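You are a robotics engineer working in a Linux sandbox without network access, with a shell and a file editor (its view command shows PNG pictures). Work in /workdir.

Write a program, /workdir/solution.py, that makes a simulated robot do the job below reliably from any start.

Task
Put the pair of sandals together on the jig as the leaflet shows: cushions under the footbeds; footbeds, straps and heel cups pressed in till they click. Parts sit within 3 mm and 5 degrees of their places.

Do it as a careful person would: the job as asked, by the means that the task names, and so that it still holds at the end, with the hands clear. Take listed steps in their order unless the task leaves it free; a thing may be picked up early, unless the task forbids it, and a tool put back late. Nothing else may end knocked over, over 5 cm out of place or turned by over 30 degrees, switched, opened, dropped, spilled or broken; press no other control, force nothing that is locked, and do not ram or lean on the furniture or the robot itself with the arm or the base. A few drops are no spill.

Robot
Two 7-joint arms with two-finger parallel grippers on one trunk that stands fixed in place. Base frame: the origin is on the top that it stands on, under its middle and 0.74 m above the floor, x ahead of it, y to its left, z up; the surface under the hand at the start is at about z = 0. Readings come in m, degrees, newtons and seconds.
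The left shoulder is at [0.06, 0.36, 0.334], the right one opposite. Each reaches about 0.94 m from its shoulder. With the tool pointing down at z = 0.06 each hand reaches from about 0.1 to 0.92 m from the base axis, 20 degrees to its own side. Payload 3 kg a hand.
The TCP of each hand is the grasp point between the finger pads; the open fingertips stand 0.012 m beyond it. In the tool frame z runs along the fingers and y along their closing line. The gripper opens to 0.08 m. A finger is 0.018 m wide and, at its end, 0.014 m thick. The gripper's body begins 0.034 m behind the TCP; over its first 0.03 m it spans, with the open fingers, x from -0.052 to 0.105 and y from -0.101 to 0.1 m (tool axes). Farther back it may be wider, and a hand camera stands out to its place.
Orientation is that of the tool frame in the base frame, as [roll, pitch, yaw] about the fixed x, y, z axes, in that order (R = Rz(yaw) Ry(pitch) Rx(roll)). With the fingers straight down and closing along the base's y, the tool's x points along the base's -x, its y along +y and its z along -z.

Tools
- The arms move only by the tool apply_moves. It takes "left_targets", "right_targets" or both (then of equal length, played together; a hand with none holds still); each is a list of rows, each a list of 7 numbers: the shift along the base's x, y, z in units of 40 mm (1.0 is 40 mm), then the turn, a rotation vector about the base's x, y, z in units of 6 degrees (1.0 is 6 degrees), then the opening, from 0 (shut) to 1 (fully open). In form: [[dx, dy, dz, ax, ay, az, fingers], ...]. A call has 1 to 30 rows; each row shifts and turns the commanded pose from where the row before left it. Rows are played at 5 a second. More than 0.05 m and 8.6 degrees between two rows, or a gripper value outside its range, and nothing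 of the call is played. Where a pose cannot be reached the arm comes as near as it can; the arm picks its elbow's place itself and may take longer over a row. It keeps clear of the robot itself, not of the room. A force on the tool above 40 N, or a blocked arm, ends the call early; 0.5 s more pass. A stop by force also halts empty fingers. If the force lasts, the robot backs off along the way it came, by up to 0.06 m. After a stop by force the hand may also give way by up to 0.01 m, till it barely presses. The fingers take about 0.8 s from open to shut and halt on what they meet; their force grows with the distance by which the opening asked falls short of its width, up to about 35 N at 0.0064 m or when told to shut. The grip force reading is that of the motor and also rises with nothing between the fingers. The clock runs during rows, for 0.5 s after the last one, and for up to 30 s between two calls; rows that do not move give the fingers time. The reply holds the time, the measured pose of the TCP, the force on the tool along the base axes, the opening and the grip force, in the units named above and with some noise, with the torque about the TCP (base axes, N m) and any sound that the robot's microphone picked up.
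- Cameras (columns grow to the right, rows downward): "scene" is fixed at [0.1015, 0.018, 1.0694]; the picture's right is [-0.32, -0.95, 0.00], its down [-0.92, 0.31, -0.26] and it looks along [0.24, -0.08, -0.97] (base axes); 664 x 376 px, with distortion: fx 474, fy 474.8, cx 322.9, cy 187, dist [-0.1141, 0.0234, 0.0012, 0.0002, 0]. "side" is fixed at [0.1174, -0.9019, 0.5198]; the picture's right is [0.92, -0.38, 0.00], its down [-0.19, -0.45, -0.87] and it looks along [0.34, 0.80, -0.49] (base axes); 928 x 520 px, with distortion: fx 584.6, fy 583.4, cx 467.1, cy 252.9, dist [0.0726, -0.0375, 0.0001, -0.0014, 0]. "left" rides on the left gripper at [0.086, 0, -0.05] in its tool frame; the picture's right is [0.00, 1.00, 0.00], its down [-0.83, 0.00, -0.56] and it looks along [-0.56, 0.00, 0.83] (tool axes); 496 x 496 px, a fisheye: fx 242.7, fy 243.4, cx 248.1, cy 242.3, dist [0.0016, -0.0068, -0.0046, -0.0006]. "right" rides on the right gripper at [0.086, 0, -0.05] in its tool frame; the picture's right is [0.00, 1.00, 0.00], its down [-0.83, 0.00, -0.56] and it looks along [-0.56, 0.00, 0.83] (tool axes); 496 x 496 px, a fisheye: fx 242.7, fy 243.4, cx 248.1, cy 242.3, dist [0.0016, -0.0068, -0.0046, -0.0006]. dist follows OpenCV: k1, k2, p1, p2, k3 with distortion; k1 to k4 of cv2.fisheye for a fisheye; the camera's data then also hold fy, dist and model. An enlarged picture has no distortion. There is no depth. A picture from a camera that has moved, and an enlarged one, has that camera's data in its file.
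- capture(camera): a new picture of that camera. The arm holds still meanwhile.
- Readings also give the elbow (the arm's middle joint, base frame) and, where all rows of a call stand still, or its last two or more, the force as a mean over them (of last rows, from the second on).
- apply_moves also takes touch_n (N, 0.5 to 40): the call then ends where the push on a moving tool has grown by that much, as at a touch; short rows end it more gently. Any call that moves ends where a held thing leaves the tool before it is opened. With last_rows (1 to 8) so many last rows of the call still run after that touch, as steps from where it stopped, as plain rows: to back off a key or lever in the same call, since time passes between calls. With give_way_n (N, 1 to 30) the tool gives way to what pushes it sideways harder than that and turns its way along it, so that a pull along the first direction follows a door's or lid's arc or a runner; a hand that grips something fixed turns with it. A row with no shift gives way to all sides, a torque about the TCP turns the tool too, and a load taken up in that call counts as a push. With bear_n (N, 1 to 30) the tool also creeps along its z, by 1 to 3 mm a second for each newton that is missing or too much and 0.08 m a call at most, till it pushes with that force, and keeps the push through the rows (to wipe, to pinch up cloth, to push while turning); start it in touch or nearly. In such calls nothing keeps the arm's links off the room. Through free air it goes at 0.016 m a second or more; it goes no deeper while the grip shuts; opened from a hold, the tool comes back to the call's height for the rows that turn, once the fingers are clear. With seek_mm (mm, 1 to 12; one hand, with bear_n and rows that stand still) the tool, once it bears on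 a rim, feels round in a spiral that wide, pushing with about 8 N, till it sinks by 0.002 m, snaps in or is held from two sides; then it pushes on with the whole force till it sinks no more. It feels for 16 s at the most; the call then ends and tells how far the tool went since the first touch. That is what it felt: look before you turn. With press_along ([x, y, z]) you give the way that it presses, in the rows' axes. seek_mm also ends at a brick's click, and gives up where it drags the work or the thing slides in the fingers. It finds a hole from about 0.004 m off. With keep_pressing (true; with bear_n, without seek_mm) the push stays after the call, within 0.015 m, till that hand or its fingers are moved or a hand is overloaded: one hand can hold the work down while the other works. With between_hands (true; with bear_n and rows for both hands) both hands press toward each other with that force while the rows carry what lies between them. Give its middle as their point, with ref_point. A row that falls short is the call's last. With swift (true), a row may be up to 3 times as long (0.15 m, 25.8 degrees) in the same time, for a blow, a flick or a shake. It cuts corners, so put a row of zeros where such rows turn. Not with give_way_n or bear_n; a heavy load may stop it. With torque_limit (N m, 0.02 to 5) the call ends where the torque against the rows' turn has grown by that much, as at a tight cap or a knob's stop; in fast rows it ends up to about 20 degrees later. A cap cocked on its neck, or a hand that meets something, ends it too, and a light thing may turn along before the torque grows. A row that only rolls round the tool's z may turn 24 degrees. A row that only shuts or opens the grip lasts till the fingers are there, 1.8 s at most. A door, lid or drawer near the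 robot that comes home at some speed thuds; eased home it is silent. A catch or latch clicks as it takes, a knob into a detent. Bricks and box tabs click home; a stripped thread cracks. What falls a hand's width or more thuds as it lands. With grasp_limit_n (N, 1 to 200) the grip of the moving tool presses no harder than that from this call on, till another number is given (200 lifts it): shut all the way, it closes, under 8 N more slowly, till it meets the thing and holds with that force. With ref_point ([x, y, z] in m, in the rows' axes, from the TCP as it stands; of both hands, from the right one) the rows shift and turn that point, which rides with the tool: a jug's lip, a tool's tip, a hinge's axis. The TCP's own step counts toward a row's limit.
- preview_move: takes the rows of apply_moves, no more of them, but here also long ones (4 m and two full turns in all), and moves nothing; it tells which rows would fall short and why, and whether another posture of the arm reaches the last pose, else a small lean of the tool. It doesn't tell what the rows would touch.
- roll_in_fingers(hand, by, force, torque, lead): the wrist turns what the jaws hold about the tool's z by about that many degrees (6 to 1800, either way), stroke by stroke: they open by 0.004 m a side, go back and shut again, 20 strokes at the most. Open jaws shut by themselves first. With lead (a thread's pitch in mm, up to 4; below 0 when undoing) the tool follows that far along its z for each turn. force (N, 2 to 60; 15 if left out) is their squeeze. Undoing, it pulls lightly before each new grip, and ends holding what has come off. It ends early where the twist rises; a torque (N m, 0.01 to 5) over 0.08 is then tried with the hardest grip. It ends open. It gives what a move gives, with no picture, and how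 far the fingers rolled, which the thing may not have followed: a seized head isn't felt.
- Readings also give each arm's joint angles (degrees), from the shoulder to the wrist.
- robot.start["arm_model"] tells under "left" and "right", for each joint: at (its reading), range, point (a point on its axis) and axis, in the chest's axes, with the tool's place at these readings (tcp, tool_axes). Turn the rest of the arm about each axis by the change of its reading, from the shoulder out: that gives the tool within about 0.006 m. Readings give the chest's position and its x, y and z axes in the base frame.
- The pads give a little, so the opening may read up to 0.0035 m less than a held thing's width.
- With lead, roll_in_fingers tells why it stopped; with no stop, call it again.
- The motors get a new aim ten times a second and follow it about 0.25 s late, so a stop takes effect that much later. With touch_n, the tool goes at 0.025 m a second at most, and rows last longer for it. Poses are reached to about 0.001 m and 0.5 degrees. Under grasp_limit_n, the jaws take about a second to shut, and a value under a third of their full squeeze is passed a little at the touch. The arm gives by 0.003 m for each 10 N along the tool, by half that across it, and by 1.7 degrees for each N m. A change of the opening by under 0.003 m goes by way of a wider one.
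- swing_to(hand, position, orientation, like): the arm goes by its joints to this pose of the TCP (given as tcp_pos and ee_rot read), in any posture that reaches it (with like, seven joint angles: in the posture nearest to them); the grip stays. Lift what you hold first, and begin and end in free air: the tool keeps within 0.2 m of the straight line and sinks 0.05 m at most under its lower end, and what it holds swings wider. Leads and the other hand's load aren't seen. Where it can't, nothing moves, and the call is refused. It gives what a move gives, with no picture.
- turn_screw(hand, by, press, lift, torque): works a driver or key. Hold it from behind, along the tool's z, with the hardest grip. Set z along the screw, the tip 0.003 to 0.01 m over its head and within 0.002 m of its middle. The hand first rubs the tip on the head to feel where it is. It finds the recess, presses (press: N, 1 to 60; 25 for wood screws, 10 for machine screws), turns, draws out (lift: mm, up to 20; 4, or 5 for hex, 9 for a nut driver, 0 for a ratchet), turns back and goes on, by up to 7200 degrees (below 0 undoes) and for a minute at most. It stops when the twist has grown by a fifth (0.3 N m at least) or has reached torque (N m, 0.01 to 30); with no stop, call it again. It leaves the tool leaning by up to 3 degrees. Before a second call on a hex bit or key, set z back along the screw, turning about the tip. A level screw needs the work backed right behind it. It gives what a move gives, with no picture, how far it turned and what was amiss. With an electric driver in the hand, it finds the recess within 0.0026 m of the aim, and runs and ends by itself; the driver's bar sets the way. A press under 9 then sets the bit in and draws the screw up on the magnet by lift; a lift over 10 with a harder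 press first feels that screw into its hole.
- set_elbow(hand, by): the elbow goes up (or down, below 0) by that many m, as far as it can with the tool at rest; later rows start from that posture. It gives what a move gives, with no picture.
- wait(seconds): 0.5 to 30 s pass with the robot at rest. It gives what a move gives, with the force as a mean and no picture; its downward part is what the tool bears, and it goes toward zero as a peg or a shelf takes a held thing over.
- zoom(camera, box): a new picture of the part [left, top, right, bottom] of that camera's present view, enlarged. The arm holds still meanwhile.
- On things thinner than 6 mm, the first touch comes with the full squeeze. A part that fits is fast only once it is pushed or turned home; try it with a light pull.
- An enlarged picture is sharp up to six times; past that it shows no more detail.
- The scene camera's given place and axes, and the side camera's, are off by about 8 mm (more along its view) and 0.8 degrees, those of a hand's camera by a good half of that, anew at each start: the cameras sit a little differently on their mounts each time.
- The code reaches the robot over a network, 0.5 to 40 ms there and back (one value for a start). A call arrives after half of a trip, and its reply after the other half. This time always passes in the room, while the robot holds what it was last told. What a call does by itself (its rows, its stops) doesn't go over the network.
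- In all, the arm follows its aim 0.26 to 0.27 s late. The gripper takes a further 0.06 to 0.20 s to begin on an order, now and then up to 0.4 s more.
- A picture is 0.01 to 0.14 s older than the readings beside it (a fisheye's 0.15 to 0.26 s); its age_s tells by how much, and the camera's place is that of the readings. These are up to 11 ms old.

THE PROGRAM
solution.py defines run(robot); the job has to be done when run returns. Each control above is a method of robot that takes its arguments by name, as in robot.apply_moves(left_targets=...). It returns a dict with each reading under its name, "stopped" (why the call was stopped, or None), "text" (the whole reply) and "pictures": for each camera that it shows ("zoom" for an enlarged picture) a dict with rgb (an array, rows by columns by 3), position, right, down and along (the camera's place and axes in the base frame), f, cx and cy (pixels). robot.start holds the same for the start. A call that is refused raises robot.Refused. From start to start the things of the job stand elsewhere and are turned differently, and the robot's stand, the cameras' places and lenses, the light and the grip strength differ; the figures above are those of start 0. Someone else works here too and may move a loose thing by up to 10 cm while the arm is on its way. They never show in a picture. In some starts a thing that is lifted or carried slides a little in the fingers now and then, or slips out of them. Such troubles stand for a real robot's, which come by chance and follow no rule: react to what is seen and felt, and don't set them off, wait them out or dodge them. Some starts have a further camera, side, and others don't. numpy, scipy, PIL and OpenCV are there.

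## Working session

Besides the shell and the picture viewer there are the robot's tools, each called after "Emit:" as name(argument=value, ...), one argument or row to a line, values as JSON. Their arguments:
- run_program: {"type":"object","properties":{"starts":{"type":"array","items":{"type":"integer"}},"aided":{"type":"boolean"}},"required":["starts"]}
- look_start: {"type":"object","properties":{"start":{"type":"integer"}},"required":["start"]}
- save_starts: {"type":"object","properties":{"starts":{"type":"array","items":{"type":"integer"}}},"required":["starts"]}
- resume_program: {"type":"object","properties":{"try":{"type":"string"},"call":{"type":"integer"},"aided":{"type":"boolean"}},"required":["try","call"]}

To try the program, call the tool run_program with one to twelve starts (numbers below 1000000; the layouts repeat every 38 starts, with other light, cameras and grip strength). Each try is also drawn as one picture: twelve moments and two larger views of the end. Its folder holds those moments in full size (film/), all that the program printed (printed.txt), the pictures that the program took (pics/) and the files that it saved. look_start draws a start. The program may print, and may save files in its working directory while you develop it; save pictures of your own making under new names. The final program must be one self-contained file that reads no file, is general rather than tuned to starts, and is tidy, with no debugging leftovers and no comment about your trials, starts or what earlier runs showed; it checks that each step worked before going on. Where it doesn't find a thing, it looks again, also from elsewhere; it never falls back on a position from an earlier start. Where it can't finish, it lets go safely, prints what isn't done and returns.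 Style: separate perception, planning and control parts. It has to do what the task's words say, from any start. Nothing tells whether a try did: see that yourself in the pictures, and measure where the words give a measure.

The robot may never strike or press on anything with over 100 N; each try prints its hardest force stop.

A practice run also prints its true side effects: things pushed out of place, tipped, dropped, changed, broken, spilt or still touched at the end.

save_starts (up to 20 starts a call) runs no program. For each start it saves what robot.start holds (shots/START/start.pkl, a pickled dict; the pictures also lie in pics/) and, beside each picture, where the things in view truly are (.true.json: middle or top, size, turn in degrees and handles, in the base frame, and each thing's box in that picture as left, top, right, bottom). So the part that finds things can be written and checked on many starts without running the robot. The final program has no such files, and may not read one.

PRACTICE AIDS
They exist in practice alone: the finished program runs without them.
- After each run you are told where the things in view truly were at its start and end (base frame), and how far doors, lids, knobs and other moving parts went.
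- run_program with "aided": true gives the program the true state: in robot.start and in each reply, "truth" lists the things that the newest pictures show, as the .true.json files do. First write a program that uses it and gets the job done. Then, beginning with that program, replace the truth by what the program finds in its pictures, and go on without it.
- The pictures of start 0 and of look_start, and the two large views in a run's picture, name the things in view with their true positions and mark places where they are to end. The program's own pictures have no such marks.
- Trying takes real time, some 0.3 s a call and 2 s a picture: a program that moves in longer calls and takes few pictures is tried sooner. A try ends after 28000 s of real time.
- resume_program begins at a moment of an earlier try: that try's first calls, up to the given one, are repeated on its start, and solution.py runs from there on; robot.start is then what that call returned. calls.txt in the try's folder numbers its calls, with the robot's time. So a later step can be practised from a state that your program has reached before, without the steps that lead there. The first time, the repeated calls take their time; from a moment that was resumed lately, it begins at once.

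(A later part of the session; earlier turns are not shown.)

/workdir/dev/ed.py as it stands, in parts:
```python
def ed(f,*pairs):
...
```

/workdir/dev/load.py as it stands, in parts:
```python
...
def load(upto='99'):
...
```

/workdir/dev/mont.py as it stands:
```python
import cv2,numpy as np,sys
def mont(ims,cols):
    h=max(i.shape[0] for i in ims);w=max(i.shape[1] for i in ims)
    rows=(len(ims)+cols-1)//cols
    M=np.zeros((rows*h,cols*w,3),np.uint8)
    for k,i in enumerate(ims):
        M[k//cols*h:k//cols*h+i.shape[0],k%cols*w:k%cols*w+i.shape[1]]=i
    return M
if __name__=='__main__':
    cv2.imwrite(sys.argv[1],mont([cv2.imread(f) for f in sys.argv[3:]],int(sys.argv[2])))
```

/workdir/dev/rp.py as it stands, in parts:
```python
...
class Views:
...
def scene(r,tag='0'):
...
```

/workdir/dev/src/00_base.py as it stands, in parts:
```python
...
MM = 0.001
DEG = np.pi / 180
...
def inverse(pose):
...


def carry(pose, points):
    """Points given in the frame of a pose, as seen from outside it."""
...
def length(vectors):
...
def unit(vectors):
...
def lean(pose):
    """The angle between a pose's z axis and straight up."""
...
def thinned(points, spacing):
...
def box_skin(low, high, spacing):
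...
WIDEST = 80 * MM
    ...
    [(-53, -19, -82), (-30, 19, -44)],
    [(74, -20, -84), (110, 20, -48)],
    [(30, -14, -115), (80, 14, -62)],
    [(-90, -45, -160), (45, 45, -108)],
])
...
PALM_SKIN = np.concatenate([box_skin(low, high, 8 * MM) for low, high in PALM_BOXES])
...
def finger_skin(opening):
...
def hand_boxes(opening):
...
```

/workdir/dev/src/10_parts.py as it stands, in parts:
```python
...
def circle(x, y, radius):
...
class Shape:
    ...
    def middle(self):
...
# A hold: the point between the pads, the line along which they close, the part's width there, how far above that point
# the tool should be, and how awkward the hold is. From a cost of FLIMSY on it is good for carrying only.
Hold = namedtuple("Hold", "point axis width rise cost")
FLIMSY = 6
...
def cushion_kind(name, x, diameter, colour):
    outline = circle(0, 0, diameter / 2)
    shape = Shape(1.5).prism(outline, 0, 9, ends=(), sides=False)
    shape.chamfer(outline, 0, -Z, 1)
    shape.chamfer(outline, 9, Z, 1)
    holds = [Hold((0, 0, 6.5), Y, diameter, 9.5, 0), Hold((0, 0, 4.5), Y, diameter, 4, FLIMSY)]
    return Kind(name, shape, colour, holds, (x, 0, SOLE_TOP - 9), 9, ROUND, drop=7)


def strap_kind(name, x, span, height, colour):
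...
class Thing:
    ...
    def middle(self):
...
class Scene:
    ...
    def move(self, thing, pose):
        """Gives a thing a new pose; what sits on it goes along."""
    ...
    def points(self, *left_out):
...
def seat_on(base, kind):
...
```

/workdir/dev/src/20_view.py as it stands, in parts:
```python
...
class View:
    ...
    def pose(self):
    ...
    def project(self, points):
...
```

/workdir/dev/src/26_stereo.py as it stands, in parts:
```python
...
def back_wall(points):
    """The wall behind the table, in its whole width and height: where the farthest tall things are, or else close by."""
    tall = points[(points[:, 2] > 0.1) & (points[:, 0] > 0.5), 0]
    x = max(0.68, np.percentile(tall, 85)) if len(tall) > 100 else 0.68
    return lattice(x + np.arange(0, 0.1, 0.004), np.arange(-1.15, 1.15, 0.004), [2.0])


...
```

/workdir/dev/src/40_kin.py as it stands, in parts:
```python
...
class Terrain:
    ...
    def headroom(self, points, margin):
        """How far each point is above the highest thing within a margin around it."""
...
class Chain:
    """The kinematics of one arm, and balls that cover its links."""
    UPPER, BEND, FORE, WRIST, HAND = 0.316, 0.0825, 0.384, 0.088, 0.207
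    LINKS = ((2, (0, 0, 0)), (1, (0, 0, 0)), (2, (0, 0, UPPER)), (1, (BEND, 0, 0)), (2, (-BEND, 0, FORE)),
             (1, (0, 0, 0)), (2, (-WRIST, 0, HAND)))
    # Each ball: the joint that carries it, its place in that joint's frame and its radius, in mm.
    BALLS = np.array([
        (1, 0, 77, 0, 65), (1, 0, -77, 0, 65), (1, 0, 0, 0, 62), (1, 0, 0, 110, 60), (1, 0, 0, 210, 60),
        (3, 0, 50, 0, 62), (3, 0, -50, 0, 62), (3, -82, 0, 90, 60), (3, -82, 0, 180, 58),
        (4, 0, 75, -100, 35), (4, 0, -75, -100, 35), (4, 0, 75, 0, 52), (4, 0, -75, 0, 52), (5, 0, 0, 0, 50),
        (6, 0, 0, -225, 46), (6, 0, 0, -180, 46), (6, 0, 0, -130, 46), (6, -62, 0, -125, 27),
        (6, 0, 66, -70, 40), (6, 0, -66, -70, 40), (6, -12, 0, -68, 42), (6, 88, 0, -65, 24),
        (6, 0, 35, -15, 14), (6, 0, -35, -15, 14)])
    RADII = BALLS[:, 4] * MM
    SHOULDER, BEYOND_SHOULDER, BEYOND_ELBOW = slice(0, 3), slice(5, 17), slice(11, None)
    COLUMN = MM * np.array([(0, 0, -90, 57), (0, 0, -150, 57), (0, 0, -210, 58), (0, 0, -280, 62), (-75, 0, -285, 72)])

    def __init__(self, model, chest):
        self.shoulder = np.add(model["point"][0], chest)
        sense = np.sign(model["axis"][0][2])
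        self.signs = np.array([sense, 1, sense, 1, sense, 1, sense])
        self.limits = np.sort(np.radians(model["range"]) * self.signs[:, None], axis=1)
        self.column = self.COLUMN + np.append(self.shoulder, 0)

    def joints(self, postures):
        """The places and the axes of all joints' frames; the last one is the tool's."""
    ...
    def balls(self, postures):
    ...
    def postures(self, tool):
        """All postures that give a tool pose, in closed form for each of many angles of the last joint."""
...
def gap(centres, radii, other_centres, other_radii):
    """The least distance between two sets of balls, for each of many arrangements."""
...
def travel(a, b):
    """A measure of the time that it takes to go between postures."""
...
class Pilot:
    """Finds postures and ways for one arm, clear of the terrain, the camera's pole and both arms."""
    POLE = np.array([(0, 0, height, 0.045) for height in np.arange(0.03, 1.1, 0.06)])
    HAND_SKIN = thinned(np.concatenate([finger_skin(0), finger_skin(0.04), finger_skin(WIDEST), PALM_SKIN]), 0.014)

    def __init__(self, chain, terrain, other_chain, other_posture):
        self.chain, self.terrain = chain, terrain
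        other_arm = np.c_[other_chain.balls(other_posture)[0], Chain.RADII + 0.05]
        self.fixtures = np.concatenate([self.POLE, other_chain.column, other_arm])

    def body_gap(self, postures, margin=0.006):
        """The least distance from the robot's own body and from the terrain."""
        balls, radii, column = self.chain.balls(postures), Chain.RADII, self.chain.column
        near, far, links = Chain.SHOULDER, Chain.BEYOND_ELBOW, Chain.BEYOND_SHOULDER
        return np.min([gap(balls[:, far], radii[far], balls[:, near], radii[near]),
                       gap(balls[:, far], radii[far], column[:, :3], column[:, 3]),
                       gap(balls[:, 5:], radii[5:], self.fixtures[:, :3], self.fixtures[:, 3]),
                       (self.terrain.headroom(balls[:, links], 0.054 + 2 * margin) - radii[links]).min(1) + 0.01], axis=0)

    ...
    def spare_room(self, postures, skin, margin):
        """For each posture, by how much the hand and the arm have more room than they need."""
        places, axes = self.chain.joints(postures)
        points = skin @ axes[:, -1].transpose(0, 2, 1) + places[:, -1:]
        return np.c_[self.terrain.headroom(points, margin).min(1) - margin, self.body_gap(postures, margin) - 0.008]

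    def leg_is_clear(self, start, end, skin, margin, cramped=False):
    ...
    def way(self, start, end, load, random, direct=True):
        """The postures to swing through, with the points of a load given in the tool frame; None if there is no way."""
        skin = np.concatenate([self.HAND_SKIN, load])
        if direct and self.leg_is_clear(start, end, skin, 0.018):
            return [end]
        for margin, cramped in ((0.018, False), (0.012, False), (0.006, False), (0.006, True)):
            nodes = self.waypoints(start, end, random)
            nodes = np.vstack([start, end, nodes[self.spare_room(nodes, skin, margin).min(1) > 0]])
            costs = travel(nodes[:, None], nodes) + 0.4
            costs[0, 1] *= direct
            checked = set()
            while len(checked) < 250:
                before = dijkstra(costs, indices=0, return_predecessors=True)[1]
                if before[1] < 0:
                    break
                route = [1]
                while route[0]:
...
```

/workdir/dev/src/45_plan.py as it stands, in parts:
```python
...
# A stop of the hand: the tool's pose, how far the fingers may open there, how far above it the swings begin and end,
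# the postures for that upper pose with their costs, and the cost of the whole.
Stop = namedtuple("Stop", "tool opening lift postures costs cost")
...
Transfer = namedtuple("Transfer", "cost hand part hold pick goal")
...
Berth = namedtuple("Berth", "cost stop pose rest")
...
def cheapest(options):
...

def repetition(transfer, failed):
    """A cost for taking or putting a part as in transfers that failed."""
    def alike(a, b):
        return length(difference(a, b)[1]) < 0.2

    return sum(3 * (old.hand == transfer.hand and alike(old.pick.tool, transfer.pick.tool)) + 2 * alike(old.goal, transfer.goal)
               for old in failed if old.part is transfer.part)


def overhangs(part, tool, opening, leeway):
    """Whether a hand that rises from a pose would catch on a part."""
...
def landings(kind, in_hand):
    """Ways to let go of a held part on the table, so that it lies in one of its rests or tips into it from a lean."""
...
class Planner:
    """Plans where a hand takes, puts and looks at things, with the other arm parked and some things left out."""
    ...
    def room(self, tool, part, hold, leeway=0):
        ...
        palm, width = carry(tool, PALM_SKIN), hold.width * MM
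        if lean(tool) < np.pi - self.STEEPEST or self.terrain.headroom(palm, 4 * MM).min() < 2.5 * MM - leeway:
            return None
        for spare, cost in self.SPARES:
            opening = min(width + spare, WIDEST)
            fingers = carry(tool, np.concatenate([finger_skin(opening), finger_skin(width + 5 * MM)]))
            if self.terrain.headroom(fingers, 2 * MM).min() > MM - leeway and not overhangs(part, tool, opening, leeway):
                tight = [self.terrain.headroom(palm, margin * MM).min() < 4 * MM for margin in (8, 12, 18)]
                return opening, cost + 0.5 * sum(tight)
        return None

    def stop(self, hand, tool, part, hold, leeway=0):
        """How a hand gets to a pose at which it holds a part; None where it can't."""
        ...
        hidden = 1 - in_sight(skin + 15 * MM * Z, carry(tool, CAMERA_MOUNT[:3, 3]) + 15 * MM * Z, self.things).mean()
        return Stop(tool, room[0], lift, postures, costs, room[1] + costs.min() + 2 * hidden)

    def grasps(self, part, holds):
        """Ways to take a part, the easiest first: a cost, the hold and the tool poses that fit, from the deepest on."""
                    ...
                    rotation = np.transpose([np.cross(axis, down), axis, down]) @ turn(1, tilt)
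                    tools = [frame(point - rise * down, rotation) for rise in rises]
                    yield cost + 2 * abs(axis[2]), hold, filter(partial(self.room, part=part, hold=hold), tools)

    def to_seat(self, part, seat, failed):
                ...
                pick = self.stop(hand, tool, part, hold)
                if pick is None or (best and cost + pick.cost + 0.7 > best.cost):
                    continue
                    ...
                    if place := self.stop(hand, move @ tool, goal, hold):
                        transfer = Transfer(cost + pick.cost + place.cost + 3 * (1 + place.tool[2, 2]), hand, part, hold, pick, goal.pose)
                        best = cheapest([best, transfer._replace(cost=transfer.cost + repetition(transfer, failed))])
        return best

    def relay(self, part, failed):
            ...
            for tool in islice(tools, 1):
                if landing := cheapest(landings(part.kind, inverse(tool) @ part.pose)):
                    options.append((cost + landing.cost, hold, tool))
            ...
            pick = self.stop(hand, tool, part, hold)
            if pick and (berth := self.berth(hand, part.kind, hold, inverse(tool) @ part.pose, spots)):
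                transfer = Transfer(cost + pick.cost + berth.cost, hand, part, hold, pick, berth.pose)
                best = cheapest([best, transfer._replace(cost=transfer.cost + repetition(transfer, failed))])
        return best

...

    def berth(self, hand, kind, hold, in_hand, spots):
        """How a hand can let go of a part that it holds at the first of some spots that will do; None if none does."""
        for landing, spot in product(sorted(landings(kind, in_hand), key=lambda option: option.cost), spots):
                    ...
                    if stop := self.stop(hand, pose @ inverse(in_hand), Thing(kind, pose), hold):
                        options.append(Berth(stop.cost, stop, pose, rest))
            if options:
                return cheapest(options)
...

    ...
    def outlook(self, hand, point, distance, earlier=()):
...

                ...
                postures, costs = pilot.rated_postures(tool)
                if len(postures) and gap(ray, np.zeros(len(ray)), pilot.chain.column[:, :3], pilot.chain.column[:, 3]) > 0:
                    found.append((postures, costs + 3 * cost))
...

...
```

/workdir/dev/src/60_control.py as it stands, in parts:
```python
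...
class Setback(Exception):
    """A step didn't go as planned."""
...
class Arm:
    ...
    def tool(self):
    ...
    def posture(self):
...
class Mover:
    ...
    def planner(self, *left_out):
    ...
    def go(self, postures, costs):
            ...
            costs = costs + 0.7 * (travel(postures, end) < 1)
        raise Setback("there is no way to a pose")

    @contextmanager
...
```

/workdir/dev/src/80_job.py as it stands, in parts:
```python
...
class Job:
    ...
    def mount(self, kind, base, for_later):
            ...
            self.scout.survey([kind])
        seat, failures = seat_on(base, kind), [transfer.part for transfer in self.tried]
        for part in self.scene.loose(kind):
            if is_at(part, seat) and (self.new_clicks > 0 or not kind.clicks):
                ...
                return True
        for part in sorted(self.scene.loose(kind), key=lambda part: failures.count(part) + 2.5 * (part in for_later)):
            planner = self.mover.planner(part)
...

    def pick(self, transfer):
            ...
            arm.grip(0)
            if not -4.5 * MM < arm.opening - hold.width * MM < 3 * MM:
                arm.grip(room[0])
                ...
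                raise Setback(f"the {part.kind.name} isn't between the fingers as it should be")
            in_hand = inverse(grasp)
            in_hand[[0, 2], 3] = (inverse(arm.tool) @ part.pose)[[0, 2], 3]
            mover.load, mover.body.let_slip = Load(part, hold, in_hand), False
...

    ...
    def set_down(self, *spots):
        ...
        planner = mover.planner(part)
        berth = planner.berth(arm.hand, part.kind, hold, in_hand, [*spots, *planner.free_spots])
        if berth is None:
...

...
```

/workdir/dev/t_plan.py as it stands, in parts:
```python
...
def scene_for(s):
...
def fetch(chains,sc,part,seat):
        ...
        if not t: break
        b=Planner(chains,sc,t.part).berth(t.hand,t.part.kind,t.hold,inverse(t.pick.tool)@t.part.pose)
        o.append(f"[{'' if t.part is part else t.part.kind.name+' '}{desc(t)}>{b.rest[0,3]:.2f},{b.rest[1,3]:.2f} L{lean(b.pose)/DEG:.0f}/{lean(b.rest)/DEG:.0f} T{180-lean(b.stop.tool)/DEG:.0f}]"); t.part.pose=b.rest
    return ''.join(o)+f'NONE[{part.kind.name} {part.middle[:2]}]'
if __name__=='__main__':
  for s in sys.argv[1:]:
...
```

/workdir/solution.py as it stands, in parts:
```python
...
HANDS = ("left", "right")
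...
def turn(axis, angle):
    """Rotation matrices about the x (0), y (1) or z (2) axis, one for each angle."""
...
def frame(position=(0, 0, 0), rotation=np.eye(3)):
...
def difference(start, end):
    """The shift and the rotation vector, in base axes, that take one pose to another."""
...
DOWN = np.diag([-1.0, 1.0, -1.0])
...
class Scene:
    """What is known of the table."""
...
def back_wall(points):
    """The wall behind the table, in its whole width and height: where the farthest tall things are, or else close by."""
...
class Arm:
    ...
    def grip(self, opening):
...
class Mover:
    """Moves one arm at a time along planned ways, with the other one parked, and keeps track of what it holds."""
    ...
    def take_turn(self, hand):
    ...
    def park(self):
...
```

View /workdir/pics/m1.png

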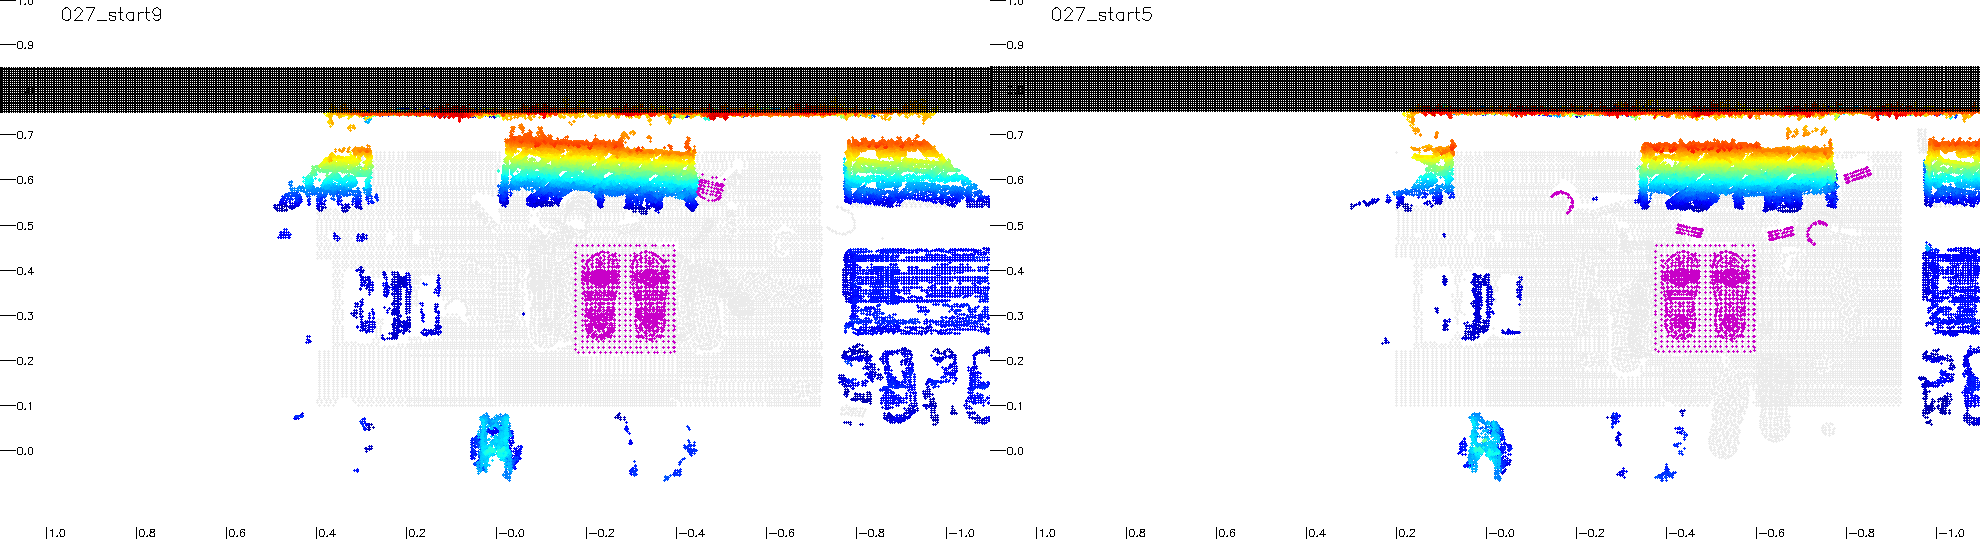

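```bash
cd /workdir/dev; python - <<'E'
from rp import *
ch,sc=scene('027_start9'); c=ch['right']; q=np.array([-19,17,16,96,-48,104,-28])*DEG*c.signs
print(np.c_[c.balls(q)[0],Chain.RADII][9:])
V=Views('027_start9'); P=c.balls(q)[0][11:18]; o=[]
for i,d in enumerate(V.D):
    if d['distortion'] is None: continue
    v=V[i+1]; k=(unit(P.mean(0)-v.pose[:3,3])@v.pose[:3,2]); o.append((k,i+1))
o.sort(); print(o[-3:]); 
st=pickle.load(open('/workdir/shots/9/start.pkl','rb')); print(st['pictures'].keys())
ims=[V[i].rgb[...,::-1].copy() for k,i in o[-2:]]
for im,(k,i) in zip(ims,o[-2:]):
    for u in V[i].project(P): cv2.circle(im,tuple(map(int,u)),3,(0,0,255),-1)
for n in ('scene','side'):
  if n in st['pictures']:
    p=st['pictures'][n]; R=np.array([p['right'],p['down'],p['along']]); K=np.array([[p['f'],0,p['cx']],[0,p.get('fy',p['f']),p['cy']],[0,0,1]]); im=np.asarray(p['rgb'])[...,::-1].copy(); print(n,p['position'])
    for u in cv2.projectPoints((P-p['position'])@R.T,np.zeros(3),np.zeros(3),K,np.array(p['dist'],float))[0][:,0]: cv2.circle(im,tuple(map(int,u.clip(-1e4,1e4))),3,(0,0,255),-1)
    ims.append(cv2.resize(im,None,fx=496/im.shape[0],fy=496/im.shape[0]))
cv2.imwrite('/workdir/pics/m1.png',np.hstack(ims[1:]))
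E
```

```text
[[ 0.502 -0.354  0.534  0.035]
 [ 0.538 -0.465  0.629  0.035]
 [ 0.595 -0.357  0.496  0.052]
 [ 0.63  -0.468  0.591  0.052]
 [ 0.613 -0.412  0.543  0.05 ]
 [ 0.694 -0.417  0.507  0.046]
 [ 0.671 -0.446  0.481  0.046]
 [ 0.646 -0.479  0.453  0.046]
 [ 0.681 -0.471  0.403  0.027]
 [ 0.575 -0.469  0.399  0.04 ]
 [ 0.654 -0.567  0.44   0.04 ]
 [ 0.621 -0.517  0.409  0.042]
 [ 0.558 -0.537  0.484  0.024]
 [ 0.566 -0.527  0.377  0.014]
 [ 0.607 -0.579  0.399  0.014]]
[(np.float64(0.23226522354021878), 18), (np.float64(0.236865966700586), 17), (np.float64(0.238456610226596), 19)]
dict_keys(['scene', 'right', 'left', 'side'])
scene [ 0.615 -0.613  1.405]
side [-0.011 -1.107  0.46 ]
```

View /workdir/pics/m1.png

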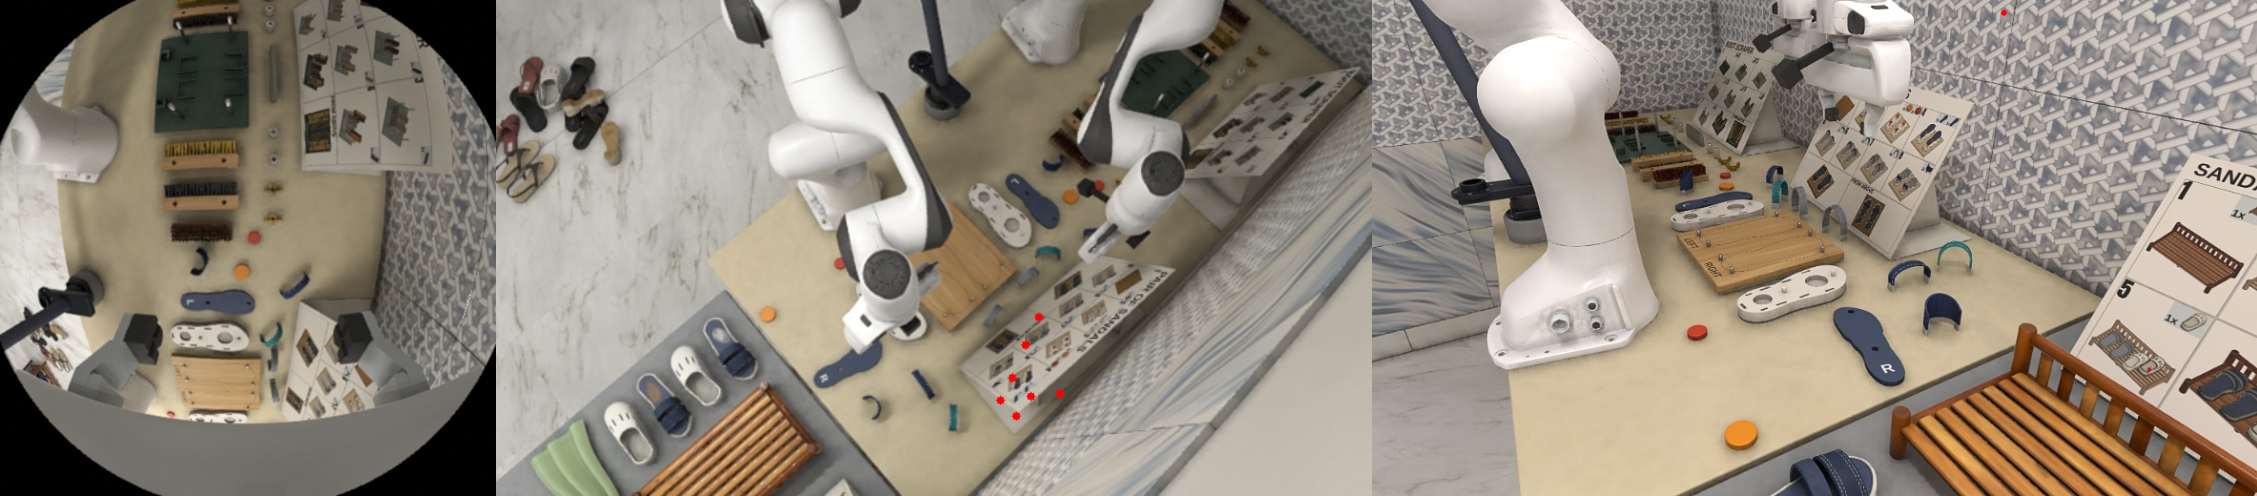

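```bash
cd /workdir/dev; cat > exp3.py <<'E'

import time, pickle, re
def run(robot):
    sc=Scene(); m=Mover(robot,sc); sc.obstacles=back_wall(sc.obstacles)
    m.take_turn('right'); m.park()
    f=open('out.txt','w')
    for hand in HANDS:
      arm=m.arms[hand]; arm.grip(0); base=arm.chain.shoulder*(1,1,0)
      def pose(b,r,z,tilt=-55): return frame(base+r*(turn(2,b*DEG)@X)+z*Z,turn(2,(b+180)*DEG)@DOWN@turn(1,tilt*DEG)@turn(2,np.pi))
      for b,z in [(b,.09) for b in range(-135,136,15)]+[(b,z) for b in (0,-60) for z in (-.01,0,.005,.01,.015,.02,.025,.03,.04,.15,.16,.17,.18)]*(hand=='left'):
        way=[arm.tool,pose(0,.42,.3),pose(b/2,.3,.3),pose(b,.25,.25),pose(b,.2,z),pose(b,0,z)]
        rows=sum([arm.rows(*difference(p,q),1 if q is way[-1] else 3) for p,q in zip(way,way[1:])],[])
        R=robot.preview_move(**{hand+'_targets':rows})
        g=re.search(r'\(row (\d+): (.*?); short by ([\d.]+)',R['text']); print(hand[0],b,z,g and (g[1],g[2][-9:],g[3]),file=f)
    f.close()
E
cat src/*.py exp3.py > ../solution.py
```

```text
(no output)
```

Emit:
run_program(
  starts=[1],
  aided=true,
)

```text
start 1: the program ran to its end; ended at 11 s after 69 calls; force stops 0; side effects: none; picture: runs/030_start1/film.png
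truly, at the start (base frame, m): sandal jig middle [0.335, -0.39, 0.016], turned -90.0 degrees; left sandal sole middle [0.333, -0.214, 0.014], turned -1.0 degrees; heel cushion middle [0.258, -0.055, 0.005], turned -15.0 degrees; ball cushion middle [0.503, -0.05, 0.005], turned -38.0 degrees; right sandal sole middle [0.285, -0.575, 0.014], turned 5.0 degrees; heel cushion middle [0.354, -0.762, 0.005], turned -133.0 degrees; ball cushion middle [0.141, -0.672, 0.005], turned -12.0 degrees; left footbed middle [0.335, -0.122, 0.004], turned 0.0 degrees; toe strap middle [0.501, 0.013, 0.022], turned -101.0 degrees; instep strap middle [0.426, -0.061, 0.028], turned 92.0 degrees; ankle strap middle [0.489, -0.296, 0.032], turned 13.0 degrees; heel cup middle [0.517, -0.12, 0.026], turned 24.0 degrees; right footbed middle [0.465, -0.707, 0.004], turned 95.0 degrees; toe strap middle [0.278, -0.738, 0.022], turned 1.0 degrees; instep strap middle [0.495, -0.565, 0.028], turned -11.0 degrees; ankle strap middle [0.437, -0.56, 0.032], turned 8.0 degrees
truly, at the end (base frame, m): sandal jig middle [0.335, -0.39, 0.016], turned -90.0 degrees; left sandal sole middle [0.333, -0.214, 0.014], turned -1.0 degrees; heel cushion middle [0.258, -0.055, 0.005], turned -15.0 degrees; ball cushion middle [0.503, -0.05, 0.005], turned -38.0 degrees; right sandal sole middle [0.285, -0.575, 0.014], turned 5.0 degrees; heel cushion middle [0.354, -0.762, 0.005], turned -133.0 degrees; ball cushion middle [0.141, -0.672, 0.005], turned -12.0 degrees; left footbed middle [0.335, -0.122, 0.004], turned 0.0 degrees; toe strap middle [0.501, 0.013, 0.022], turned -101.0 degrees; instep strap middle [0.426, -0.061, 0.028], turned 92.0 degrees; ankle strap middle [0.489, -0.296, 0.032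], turned 13.0 degrees; heel cup middle [0.517, -0.12, 0.026], turned 24.0 degrees; right footbed middle [0.465, -0.707, 0.004], turned 95.0 degrees; toe strap middle [0.278, -0.738, 0.022], turned 1.0 degrees; instep strap middle [0.495, -0.565, 0.028], turned -11.0 degrees; ankle strap middle [0.437, -0.56, 0.032], turned 8.0 degrees
```

```bash
cat /workdir/runs/030_start1/out.txt | tr -d "'(),\"" | paste - - - -
```

```text
l -135 0.09 8 ots body 0.068	l -120 0.09 8 ots body 0.017	l -105 0.09 9 ots body 0.05	l -90 0.09 9 ots body 0.015
l -75 0.09 13 ots body 0.119	l -60 0.09 13 ots body 0.118	l -45 0.09 13 ots body 0.118	l -30 0.09 13 ots body 0.118
l -15 0.09 13 ots body 0.12	l 0 0.09 13 ots body 0.119	l 15 0.09 13 ots body 0.118	l 30 0.09 13 ots body 0.114
l 45 0.09 13 ots body 0.113	l 60 0.09 13 ots body 0.113	l 75 0.09 13 ots body 0.108	l 90 0.09 13 ots body 0.109
l 105 0.09 13 ots body 0.115	l 120 0.09 13 ots body 0.136	l 135 0.09 13 ots body 0.155	l 0 -0.01 13 ots body 0.12
l 0 0 13 ots body 0.12	l 0 0.005 13 ots body 0.12	l 0 0.01 13 ots body 0.12	l 0 0.015 13 ots body 0.12
l 0 0.02 13 ots body 0.12	l 0 0.025 13 ots body 0.12	l 0 0.03 13 ots body 0.12	l 0 0.04 13 ots body 0.12
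l 0 0.15 13 ots body 0.116	l 0 0.16 13 ots body 0.109	l 0 0.17 13 shoulder 0.091	l 0 0.18 13 shoulder 0.089
l -60 -0.01 13 ots body 0.117	l -60 0 13 ots body 0.117	l -60 0.005 13 ots body 0.117	l -60 0.01 13 ots body 0.117
l -60 0.015 13 ots body 0.117	l -60 0.02 13 ots body 0.117	l -60 0.025 13 ots body 0.117	l -60 0.03 13 ots body 0.117
l -60 0.04 13 ots body 0.118	l -60 0.15 13 ots body 0.115	l -60 0.16 13 ots body 0.107	l -60 0.17 13 shoulder 0.087
l -60 0.18 13 shoulder 0.087	r -135 0.09 13 ots body 0.152	r -120 0.09 13 ots body 0.13	r -105 0.09 13 ots body 0.108
r -90 0.09 13 ots body 0.103	r -75 0.09 13 ots body 0.108	r -60 0.09 13 ots body 0.108	r -45 0.09 13 ots body 0.11
r -30 0.09 13 ots body 0.112	r -15 0.09 13 ots body 0.117	r 0 0.09 13 ots body 0.119	r 15 0.09 13 ots body 0.122
r 30 0.09 13 ots body 0.12	r 45 0.09 13 ots body 0.121	r 60 0.09 13 ots body 0.124	r 75 0.09 13 ots body 0.12
r 90 0.09 9 ots body 0.015	r 105 0.09 9 ots body 0.049	r 120 0.09 8 ots body 0.016	r 135 0.09 8 ots body 0.066
```

```bash
cd /workdir/dev; cp -r src src_027; python - <<'E'
from ed import *
ed('00_base.py','''    [(74, -20, -84), (110, 20, -48)],
''','''    [(74, -20, -84), (98, 20, -47)],
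    [(98, -20, -84), (109, 20, -57)],
''','[(-90, -45, -160), (45, 45, -108)]','[(-47, -90, -160), (47, 47, -108)]')
ed('10_parts.py','''# the tool should be, and how awkward the hold is. From a cost of FLIMSY on it is good for carrying only.
Hold = namedtuple("Hold", "point axis width rise cost")''','''# the tool should be, how awkward the hold is, and how far one finger sweeps the part along the table as they close.
# From a cost of FLIMSY on it is good for carrying only.
Hold = namedtuple("Hold", "point axis width rise cost sweep", defaults=[0])''',
'''    holds = [Hold((0, 0, 6.5), Y, diameter, 9.5, 0), Hold((0, 0, 4.5), Y, diameter, 4, FLIMSY)]
''','''    holds = [Hold((0, 0, 6.5), Y, diameter, 9.5, 0), Hold((0, 0, 4.5), Y, diameter, 4, FLIMSY)]
    holds += [Hold((0, 0, 6.5), axis, diameter, 8, FLIMSY + 1, way * (34 - diameter / 2))
              for axis in turn(2, (0, 10 * DEG, 20 * DEG)) @ Y for way in (1, -1)]
''')
ed('40_kin.py','''        (6, 0, 0, -225, 46), (6, 0, 0, -180, 46), (6, 0, 0, -130, 46), (6, -62, 0, -125, 27),''',
'''        (6, 0, 0, -240, 52), (6, 0, 0, -185, 46), (6, 0, 0, -130, 46), (6, 0, -62, -128, 27),''',
'''    SHOULDER, BEYOND_SHOULDER, BEYOND_ELBOW = slice(0, 3), slice(5, 17), slice(11, None)
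    COLUMN = MM * np.array([(0, 0, -90, 57), (0, 0, -150, 57), (0, 0, -210, 58), (0, 0, -280, 62), (-75, 0, -285, 72)])
''','''    SHOULDER, BEYOND_SHOULDER, BEYOND_ELBOW = slice(0, 3), slice(5, 17), slice(9, None)
    COLUMN = MM * np.array([(0, 0, -90, 57), (0, 0, -150, 57)])
    # The robot keeps its arms out of upright cylinders around their feet.
    FOOT_RADIUS, FOOT_HEIGHT = 0.104, 0.164
''','''        self.column = self.COLUMN + np.append(self.shoulder, 0)
''','''        self.column = self.COLUMN + np.append(self.shoulder, 0)
        self.foot = self.shoulder[:2] + MM * np.array([(1, -7 * np.sign(self.shoulder[1])), (-80, 0)])
''','''    HAND_SKIN = thinned(np.concatenate([finger_skin(0), finger_skin(0.04), finger_skin(WIDEST), PALM_SKIN]), 0.014)
''','''    HAND_SKIN = np.concatenate([box_skin(*box, 0.02) for box in np.unique(
        np.concatenate([hand_boxes(share * WIDEST) for share in (0, 0.5, 1)]), axis=0)])
''','''        self.fixtures = np.concatenate([self.POLE, other_chain.column, other_arm])
''','''        self.fixtures = np.concatenate([self.POLE, other_chain.column, other_arm])
        self.feet = np.concatenate([chain.foot, other_chain.foot])

    def foot_gap(self, points):
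        """How far points are outside the space around the arms' feet."""
        beside = np.min([length(points[..., :2] - axis) for axis in self.feet], axis=0)
        return np.maximum(beside - Chain.FOOT_RADIUS, points[..., 2] - Chain.FOOT_HEIGHT)
''','''gap(balls[:, far], radii[far], balls[:, near], radii[near]),
''','''gap(balls[:, far], radii[far], balls[:, near], radii[near]) - 0.01,
                       (self.foot_gap(balls[:, links]) - radii[links]).min(1) + 0.01,
''','''        return np.c_[self.terrain.headroom(points, margin).min(1) - margin, self.body_gap(postures, margin) - 0.008]
''','''        return np.c_[self.terrain.headroom(points, margin).min(1) - margin, self.body_gap(postures, margin) - 0.008,
                     self.foot_gap(points[:, :len(self.HAND_SKIN)]).min(1)]
''','''            costs = travel(nodes[:, None], nodes) + 0.4
''','''            tcp = self.chain.joints(nodes)[0][:, -1]
            costs = travel(nodes[:, None], nodes) + (8 if len(load) else 1) * length(tcp[:, None] - tcp) + 0.4
''','''        other_arm = np.c_[other_chain.balls(other_posture)[0], Chain.RADII + 0.05]
''','''        other_arm = np.c_[other_chain.balls(other_posture)[0], Chain.RADII + 0.05]
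        other_arm[Chain.SHOULDER, 3] -= 0.035
''')
ed('26_stereo.py','x = max(0.68, np.percentile(tall, 85)) if','x = max(0.68, np.percentile(tall, 85) - 0.01) if')
ed('45_plan.py','''def repetition(transfer, failed):
    """A cost for taking or putting a part as in transfers that failed."""
    def alike(a, b):
        return length(difference(a, b)[1]) < 0.2

    return sum(3 * (old.hand == transfer.hand and alike(old.pick.tool, transfer.pick.tool)) + 2 * alike(old.goal, transfer.goal)
               for old in failed if old.part is transfer.part)
''','''def history(part, transfers):
    """Those of some transfers that were tried with a part, or with one of its kind where it lies now."""
    return [old for old in transfers if old.part is part
            or old.part.kind is part.kind and length(old.pick.tool[:3, 3] - part.middle) < part.kind.shape.radius + 0.02]


def repetition(transfer, failed):
    """A cost for taking or putting a part as in transfers that failed."""
    def alike(a, b):
        return length(difference(a, b)[1]) < 0.2

    return sum(3 * (old.hand == transfer.hand and alike(old.pick.tool, transfer.pick.tool))
               + 2 * alike(old.goal, transfer.goal) + (old.hold is transfer.hold) for old in history(transfer.part, failed))


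def joined(cost, hand, part, hold, pick, place, goal, failed):
    """The transfer between two stops, with those postures favoured at the first from which the second is near."""
    costs = pick.costs + (place.costs + 0.5 * travel(pick.postures[:, None], place.postures)).min(1)
    transfer = Transfer(cost + pick.cost + place.cost, hand, part, hold, pick._replace(costs=costs), goal)
    return transfer._replace(cost=transfer.cost + costs.min() + repetition(transfer, failed))


def in_fingers(tool, part, hold):
    """A part's pose in the tool frame once the fingers have closed on it and centred it."""
    pose = inverse(tool) @ part.pose
    return frame(-carry(pose, np.multiply(hold.point, MM)) * Y) @ pose
''','# the postures for that upper pose with their costs, and the cost of the whole.','# the postures for that upper pose with their costs, and a cost for how cramped and how hidden it is.',
'''        if lean(tool) < np.pi - self.STEEPEST or self.terrain.headroom(palm, 4 * MM).min() < 2.5 * MM - leeway:
            return None
        for spare, cost in self.SPARES:
            opening = min(width + spare, WIDEST)
            fingers = carry(tool, np.concatenate([finger_skin(opening), finger_skin(width + 5 * MM)]))
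            if self.terrain.headroom(fingers, 2 * MM).min() > MM - leeway and not overhangs(part, tool, opening, leeway):
                tight = [self.terrain.headroom(palm, margin * MM).min() < 4 * MM for margin in (8, 12, 18)]
                return opening, cost + 0.5 * sum(tight)
''','''        if lean(tool) < np.pi - self.STEEPEST or self.terrain.headroom(palm, 4 * MM).min() < 2.5 * MM - leeway:
            return None
        foot_gap = self.pilots[HANDS[0]].foot_gap(carry(tool, Pilot.HAND_SKIN)).min()
        for spare, cost in self.SPARES if foot_gap > MM - 3 * leeway else ():
            opening = min(width + 2 * abs(hold.sweep) * MM + spare, WIDEST)
            fingers = carry(tool, np.concatenate([*map(finger_skin, np.linspace(width + 5 * MM, opening, 3))]))
            if self.terrain.headroom(fingers, 2 * MM).min() > MM - leeway and not overhangs(part, tool, opening, leeway):
                tight = [self.terrain.headroom(palm, margin * MM).min() < 4 * MM for margin in (8, 12, 18)]
                return opening, cost + 0.5 * sum(tight) + 4 * max(0, 1 - foot_gap / (8 * MM))
''','room[1] + costs.min() + 2 * hidden)','room[1] + 2 * hidden)',
'tools = [frame(point - rise * down, rotation) for rise in rises]','tools = [frame(point - rise * down + hold.sweep * MM * axis, rotation) for rise in rises]',
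'cost + pick.cost + 0.7 > best.cost','cost + pick.cost + pick.costs.min() + 1 > best.cost',
'''                        transfer = Transfer(cost + pick.cost + place.cost + 3 * (1 + place.tool[2, 2]), hand, part, hold, pick, goal.pose)
                        best = cheapest([best, transfer._replace(cost=transfer.cost + repetition(transfer, failed))])
''','''                        slant = 3 * (1 + place.tool[2, 2])
                        best = cheapest([best, joined(cost + slant, hand, part, hold, pick, place, goal.pose, failed)])
''','cheapest(landings(part.kind, inverse(tool) @ part.pose))','cheapest(landings(part.kind, in_fingers(tool, part, hold)))',
'''hold, inverse(tool) @ part.pose, spots)):
                transfer = Transfer(cost + pick.cost + berth.cost, hand, part, hold, pick, berth.pose)
                best = cheapest([best, transfer._replace(cost=transfer.cost + repetition(transfer, failed))])
''','''hold, in_fingers(tool, part, hold), spots, pick.postures)):
                best = cheapest([best, joined(cost, hand, part, hold, pick, berth.stop, berth.pose, failed)])
''','def berth(self, hand, kind, hold, in_hand, spots):','def berth(self, hand, kind, hold, in_hand, spots, postures):',
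'''"""How a hand can let go of a part that it holds at the first of some spots that will do; None if none does."""''',
'''"""How a hand, coming from some postures, can let go of a part at the first of some spots that will do, or None."""''',
'''                        options.append(Berth(stop.cost, stop, pose, rest))
''','''                        costs = stop.costs + 0.5 * travel(postures[:, None], stop.postures)
                        options.append(Berth(stop.cost + costs.min(), stop, pose, rest))
''','gap(ray, np.zeros(len(ray)), pilot.chain.column[:, :3], pilot.chain.column[:, 3]) > 0','pilot.foot_gap(ray * (1, 1, 0)).min() > -0.04')
ed('80_job.py','''        seat, failures = seat_on(base, kind), [transfer.part for transfer in self.tried]
''','''        seat = seat_on(base, kind)
''','failures.count(part)','len(history(part, self.tried))',
'''            if not -4.5 * MM < arm.opening - hold.width * MM < 3 * MM:''','''            if not -4.5 * MM < arm.opening - hold.width * MM < 6 * MM:''',
'''            in_hand = inverse(grasp)
''','''            in_hand = in_fingers(part.pose @ grasp, part, hold)
''','[*spots, *planner.free_spots])','[*spots, *planner.free_spots], arm.posture[None])')
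ed('60_control.py','''        raise Setback("there is no way to a pose")
''','''        if len(postures) and arm.tool[2, 3] < 0.2:
            outward = unit((arm.tool[:3, 3] - min(arm.chain.shoulder, other.chain.shoulder,
                                                  key=lambda shoulder: length(arm.tool[:3, 3] - shoulder))) * (1, 1, 0))
            arm.move(frame(0.005 * outward + 0.05 * Z) @ arm.tool, touch_n=5)
        raise Setback("there is no way to a pose")
''')
ed('/workdir/dev/t_plan.py',"t.hold,inverse(t.pick.tool)@t.part.pose)","t.hold,in_fingers(t.pick.tool,t.part,t.hold),[carry(t.goal,t.part.kind.shape.middle)*(1,1,0)],t.pick.postures)")
E
python -c "
from load import *
print(len(Pilot.HAND_SKIN),len(PALM_SKIN))"
(timeout 550 python t_plan.py 027_start30 027_start8 027_start5 027_start29 027_start19 > /tmp/a.txt 2>&1 &  timeout 550 python t_plan.py 15 17 21 25 32 34 > /tmp/b.txt 2>&1; wait); cat /tmp/a.txt /tmp/b.txt
```

```text
848 2886
027_start30 r:1 l:3 NONE[heel cushion [0.115 0.014]] l:2 NONE[heel cushion [ 0.175 -0.365]] l/23:5 r:2 l:3 l:2 r:2 l:3 l:3 r:2 l:3 l:3 r:3 23
027_start8 r:1 l:1 [toe strap l/23:5>0.18,-0.19 L0/0 T23]l/48:8 r:2 NONE[heel cushion [ 0.159 -0.288]] l:3 r:1 l:1 l/14:3 r:3 r:3 r:2 r:3 l:4 l:2 l1:5 19
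027_start5 r/32:5 r3/40:11 l/14:3 r:2 r/14:3 r:2 r/14:3 r:2 r2:6 r:2 r/14:3 r2/14:10 r/14:6 r:4 r:8 r/14:5 11
027_start29 l:1 l:1 r:1 l:1 l/23:5 l:3 r:1 l:2 l:3 r:1 NONE[instep strap [0.637 0.208]] r/14:5 l:3 l:3 l:2 r:2 9
027_start19 l:1 r/14:3 l:3 l:2 r/23:6 r/14:3 l:2 r/14:4 r2:14 r:2 l2:6 NONE[instep strap [ 0.644 -0.656]] l/14:6 r/14:6 [l/14:3>0.38,-0.09 L0/0 T14]l:5 r1/48:11 16
15 r:1 l:1 r/14:3 l:1 NONE[heel cushion [ 0.176 -0.384]] r:1 r:2 l/14:4 l:1 r/14:3 l:1 r:2 r:3 l:3 l:3 . 15
17 r:1 l:1 r:2 r/28:5 l:2 NONE[ball cushion [ 0.103 -0.244]] r1:3 l:1 l:1 r:1 l:2 r:3 l:1 r:3 r:5 . 16
21 l:1 r/23:3 l:1 r:2 NONE[heel cushion [ 0.135 -0.451]] r:2 l1:4 r/23:4 r/14:11 r/40:6 l:2 r/14:4 l:2 r:10 l:3 . 17
25 l:1 r/40:6 l:1 [r6/14:14>0.42,-0.60 L0/0 T14]r:2 NONE[heel cushion [ 0.033 -0.47 ]] r/14:3 l:2 r/28:5 [r16/23:11>0.32,0.08 L0/0 T23]l:2 r2/40:11 l2/23:11 r/23:5 l:3 l:5 l1:6 . 26
32 r:1 l:1 [r3/32:17>0.16,-0.19 L0/0 T32]l/14:3 r:3 l:2 [right footbed l/14:4>0.44,-0.21 L0/0 T14][l7/32:14>0.22,-0.17 L0/0 T32]l:1 r:1 l:1 l:1 l:3 l:1 r/14:5 l:1 l:3 r:2 . 16
34 r:1 l:1 [r2/28:15>0.26,-0.21 L0/0 T28]l:2 r:3 l:2 l:1 r:2 NONE[right footbed [ 0.107 -0.226]] l:2 r:2 l:2 l:2 l:1 l:3 r/14:4 . 8
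```

```bash
cd /workdir/dev; cat > why.py <<'E'
from t_plan import *
import collections
def why(chains,sc,part,top=4):
    P=Planner(chains,sc,part); pil=P.pilots['left']; fg=pil.foot_gap
    pil.foot_gap=lambda p: fg(p)+(1 if p.shape==Pilot.HAND_SKIN.shape else 0)
    L=[]
    for cost,hold,tools in P.grasps(part,part.kind.holds):
        T=list(tools)
        for tool in T[:1]+T[1:][-1:]:
            g=fg(carry(tool,Pilot.HAND_SKIN)); L.append((g.min(),Pilot.HAND_SKIN[g.argmin()],hold,tool))
    L.sort(key=lambda x:-x[0]); print(part.kind.name,part.middle,'fit terrain:',len(L),'and foot:',sum(l[0]>MM for l in L))
    for g,pt,hold,tool in L[:top]:
        o=[]
        for h in HANDS:
            q=chains[h].postures(tool); o.append(f"{h[0]}:{len(q)}"+(f" gap {P.pilots[h].body_gap(q).max()*1000:.0f} stop {P.stop(h,tool,part,hold) is not None}" if len(q) else ''))
        print(f'  foot {g*1000:.1f}',(pt*1000).round(),'hold',[h is hold for h in part.kind.holds].index(True),'z',tool[:3,2].round(2),'x',tool[:3,0].round(2),*o)
def nearest(sc,x,y): return min(sc.things,key=lambda t:length(t.middle[:2]-(x,y)))
if __name__=='__main__':
    A=sys.argv[1:]
    for s,x,y in zip(A[::3],A[1::3],A[2::3]):
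        ch,sc=scene(*s.split(':')) if '_' in s else scene_for(int(s)); print(s,end=' '); why(ch,sc,nearest(sc,float(x),float(y)))
E
timeout 500 python why.py 027_start30 .115 .014 027_start30 .175 -.365 027_start8 .159 -.288 17 .103 -.244 21 .135 -.451 25 .033 -.47 34 .107 -.226 027_start29 .637 .208 027_start19 .644 -.656
```

```text
027_start30 heel cushion [0.115 0.014 0.004] fit terrain: 2 and foot: 2
  foot 155.4 [ 31. 103. -50.] hold 2 z [-0.46  0.26 -0.85] x [-0.73  0.42  0.53] l:51 gap 39 stop True r:99 gap 39 stop True
  foot 155.4 [ 31. 103. -50.] hold 2 z [-0.46  0.26 -0.85] x [-0.73  0.42  0.53] l:50 gap 39 stop True r:95 gap 39 stop True
027_start30 heel cushion [ 0.175 -0.365  0.004] fit terrain: 1819 and foot: 0
  foot -10.4 [-53.  19. -44.] hold 5 z [-0.5   0.18 -0.85] x [ 0.8  -0.29 -0.53] l:20 gap 43 stop True r:27 gap 46 stop False
  foot -10.4 [-53.  19. -44.] hold 5 z [-0.5   0.18 -0.85] x [ 0.8  -0.29 -0.53] l:20 gap 45 stop True r:26 gap 46 stop False
  foot -11.2 [-53. -19. -44.] hold 2 z [-0.53  0.   -0.85] x [ 0.85 -0.   -0.53] l:22 gap 37 stop True r:26 gap 45 stop False
  foot -11.2 [-53. -19. -44.] hold 2 z [-0.53  0.   -0.85] x [ 0.85 -0.   -0.53] l:22 gap 39 stop True r:24 gap 45 stop False
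027_start8 heel cushion [ 0.159 -0.288  0.004] fit terrain: 1471 and foot: 0
  foot -6.7 [-53.  19. -44.] hold 7 z [-0.5  -0.18 -0.85] x [ 0.8   0.29 -0.53] l:52 gap 50 stop True r:18 gap 50 stop False
  foot -6.7 [-53.  19. -44.] hold 7 z [-0.5  -0.18 -0.85] x [ 0.8   0.29 -0.53] l:52 gap 50 stop True r:15 gap 50 stop False
  foot -7.4 [-53. -19. -44.] hold 4 z [-0.41 -0.34 -0.85] x [ 0.65  0.55 -0.53] l:61 gap 49 stop True r:24 gap 49 stop False
  foot -7.4 [-53. -19. -44.] hold 4 z [-0.41 -0.34 -0.85] x [ 0.65  0.55 -0.53] l:61 gap 49 stop True r:21 gap 49 stop False
17 ball cushion [ 0.103 -0.244  0.005] fit terrain: 2100 and foot: 0
  foot -8.9 [-53. -19. -44.] hold 4 z [-0.05 -0.53 -0.85] x [ 0.07  0.84 -0.53] l:167 gap 47 stop True r:28 gap 4 stop False
  foot -8.9 [-53. -19. -44.] hold 4 z [-0.05 -0.53 -0.85] x [ 0.07  0.84 -0.53] l:167 gap 47 stop True r:26 gap -0 stop False
  foot -8.9 [-53.   0. -44.] hold 6 z [-0.22 -0.48 -0.85] x [ 0.36  0.77 -0.53] l:194 gap 45 stop True r:28 gap 25 stop False
  foot -8.9 [-53.   0. -44.] hold 6 z [-0.22 -0.48 -0.85] x [ 0.36  0.77 -0.53] l:190 gap 45 stop True r:24 gap 25 stop False
21 heel cushion [ 0.135 -0.451  0.005] fit terrain: 1371 and foot: 0
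  foot -1.6 [-53.  19. -44.] hold 7 z [-0.19  0.49 -0.85] x [ 0.3  -0.79 -0.53] l:0 r:27 gap 54 stop False
  foot -5.8 [-9. 55. 12.] hold 5 z [-0.09  0.46 -0.88] x [ 0.17 -0.87 -0.47] l:0 r:52 gap 46 stop True
  foot -5.8 [-9. 55. 12.] hold 5 z [-0.09  0.46 -0.88] x [ 0.17 -0.87 -0.47] l:0 r:48 gap 46 stop True
  foot -5.9 [-53.  19. -44.] hold 7 z [-0.17  0.44 -0.88] x [ 0.32 -0.82 -0.47] l:0 r:46 gap 47 stop True
25 heel cushion [ 0.033 -0.47   0.005] fit terrain: 1208 and foot: 0
  foot -9.9 [ -9. -55.  12.] hold 4 z [-0.13  0.45 -0.88] x [ 0.24 -0.85 -0.47] l:0 r:52 gap 41 stop True
  foot -9.9 [ -9. -55.  12.] hold 4 z [-0.13  0.45 -0.88] x [ 0.24 -0.85 -0.47] l:0 r:50 gap 41 stop True
  foot -10.3 [ -9. -55.  12.] hold 4 z [-0.15  0.51 -0.85] x [ 0.23 -0.82 -0.53] l:0 r:33 gap 49 stop True
  foot -10.3 [ -9. -55.  12.] hold 4 z [-0.15  0.51 -0.85] x [ 0.23 -0.82 -0.53] l:0 r:33 gap 49 stop True
34 right footbed [ 0.107 -0.226  0.004] fit terrain: 118 and foot: 0
  foot -2.0 [  9. -55.  12.] hold 1 z [-0.74  0.   -0.67] x [-0.67  0.    0.74] l:39 gap 47 stop True r:62 gap 47 stop True
  foot -2.0 [  9. -55.  12.] hold 1 z [-0.74  0.   -0.67] x [-0.67  0.    0.74] l:39 gap 48 stop True r:62 gap 48 stop True
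  foot -7.0 [  21. -101.  -34.] hold 1 z [-0.64  0.   -0.77] x [-0.77  0.    0.64] l:41 gap 60 stop True r:40 gap 32 stop False
  foot -7.0 [  21. -101.  -34.] hold 1 z [-0.64  0.   -0.77] x [-0.77  0.    0.64] l:41 gap 62 stop True r:40 gap 34 stop False
027_start29 instep strap [0.637 0.208 0.027] fit terrain: 0 and foot: 0
027_start19 instep strap [ 0.644 -0.656  0.027] fit terrain: 0 and foot: 0
```

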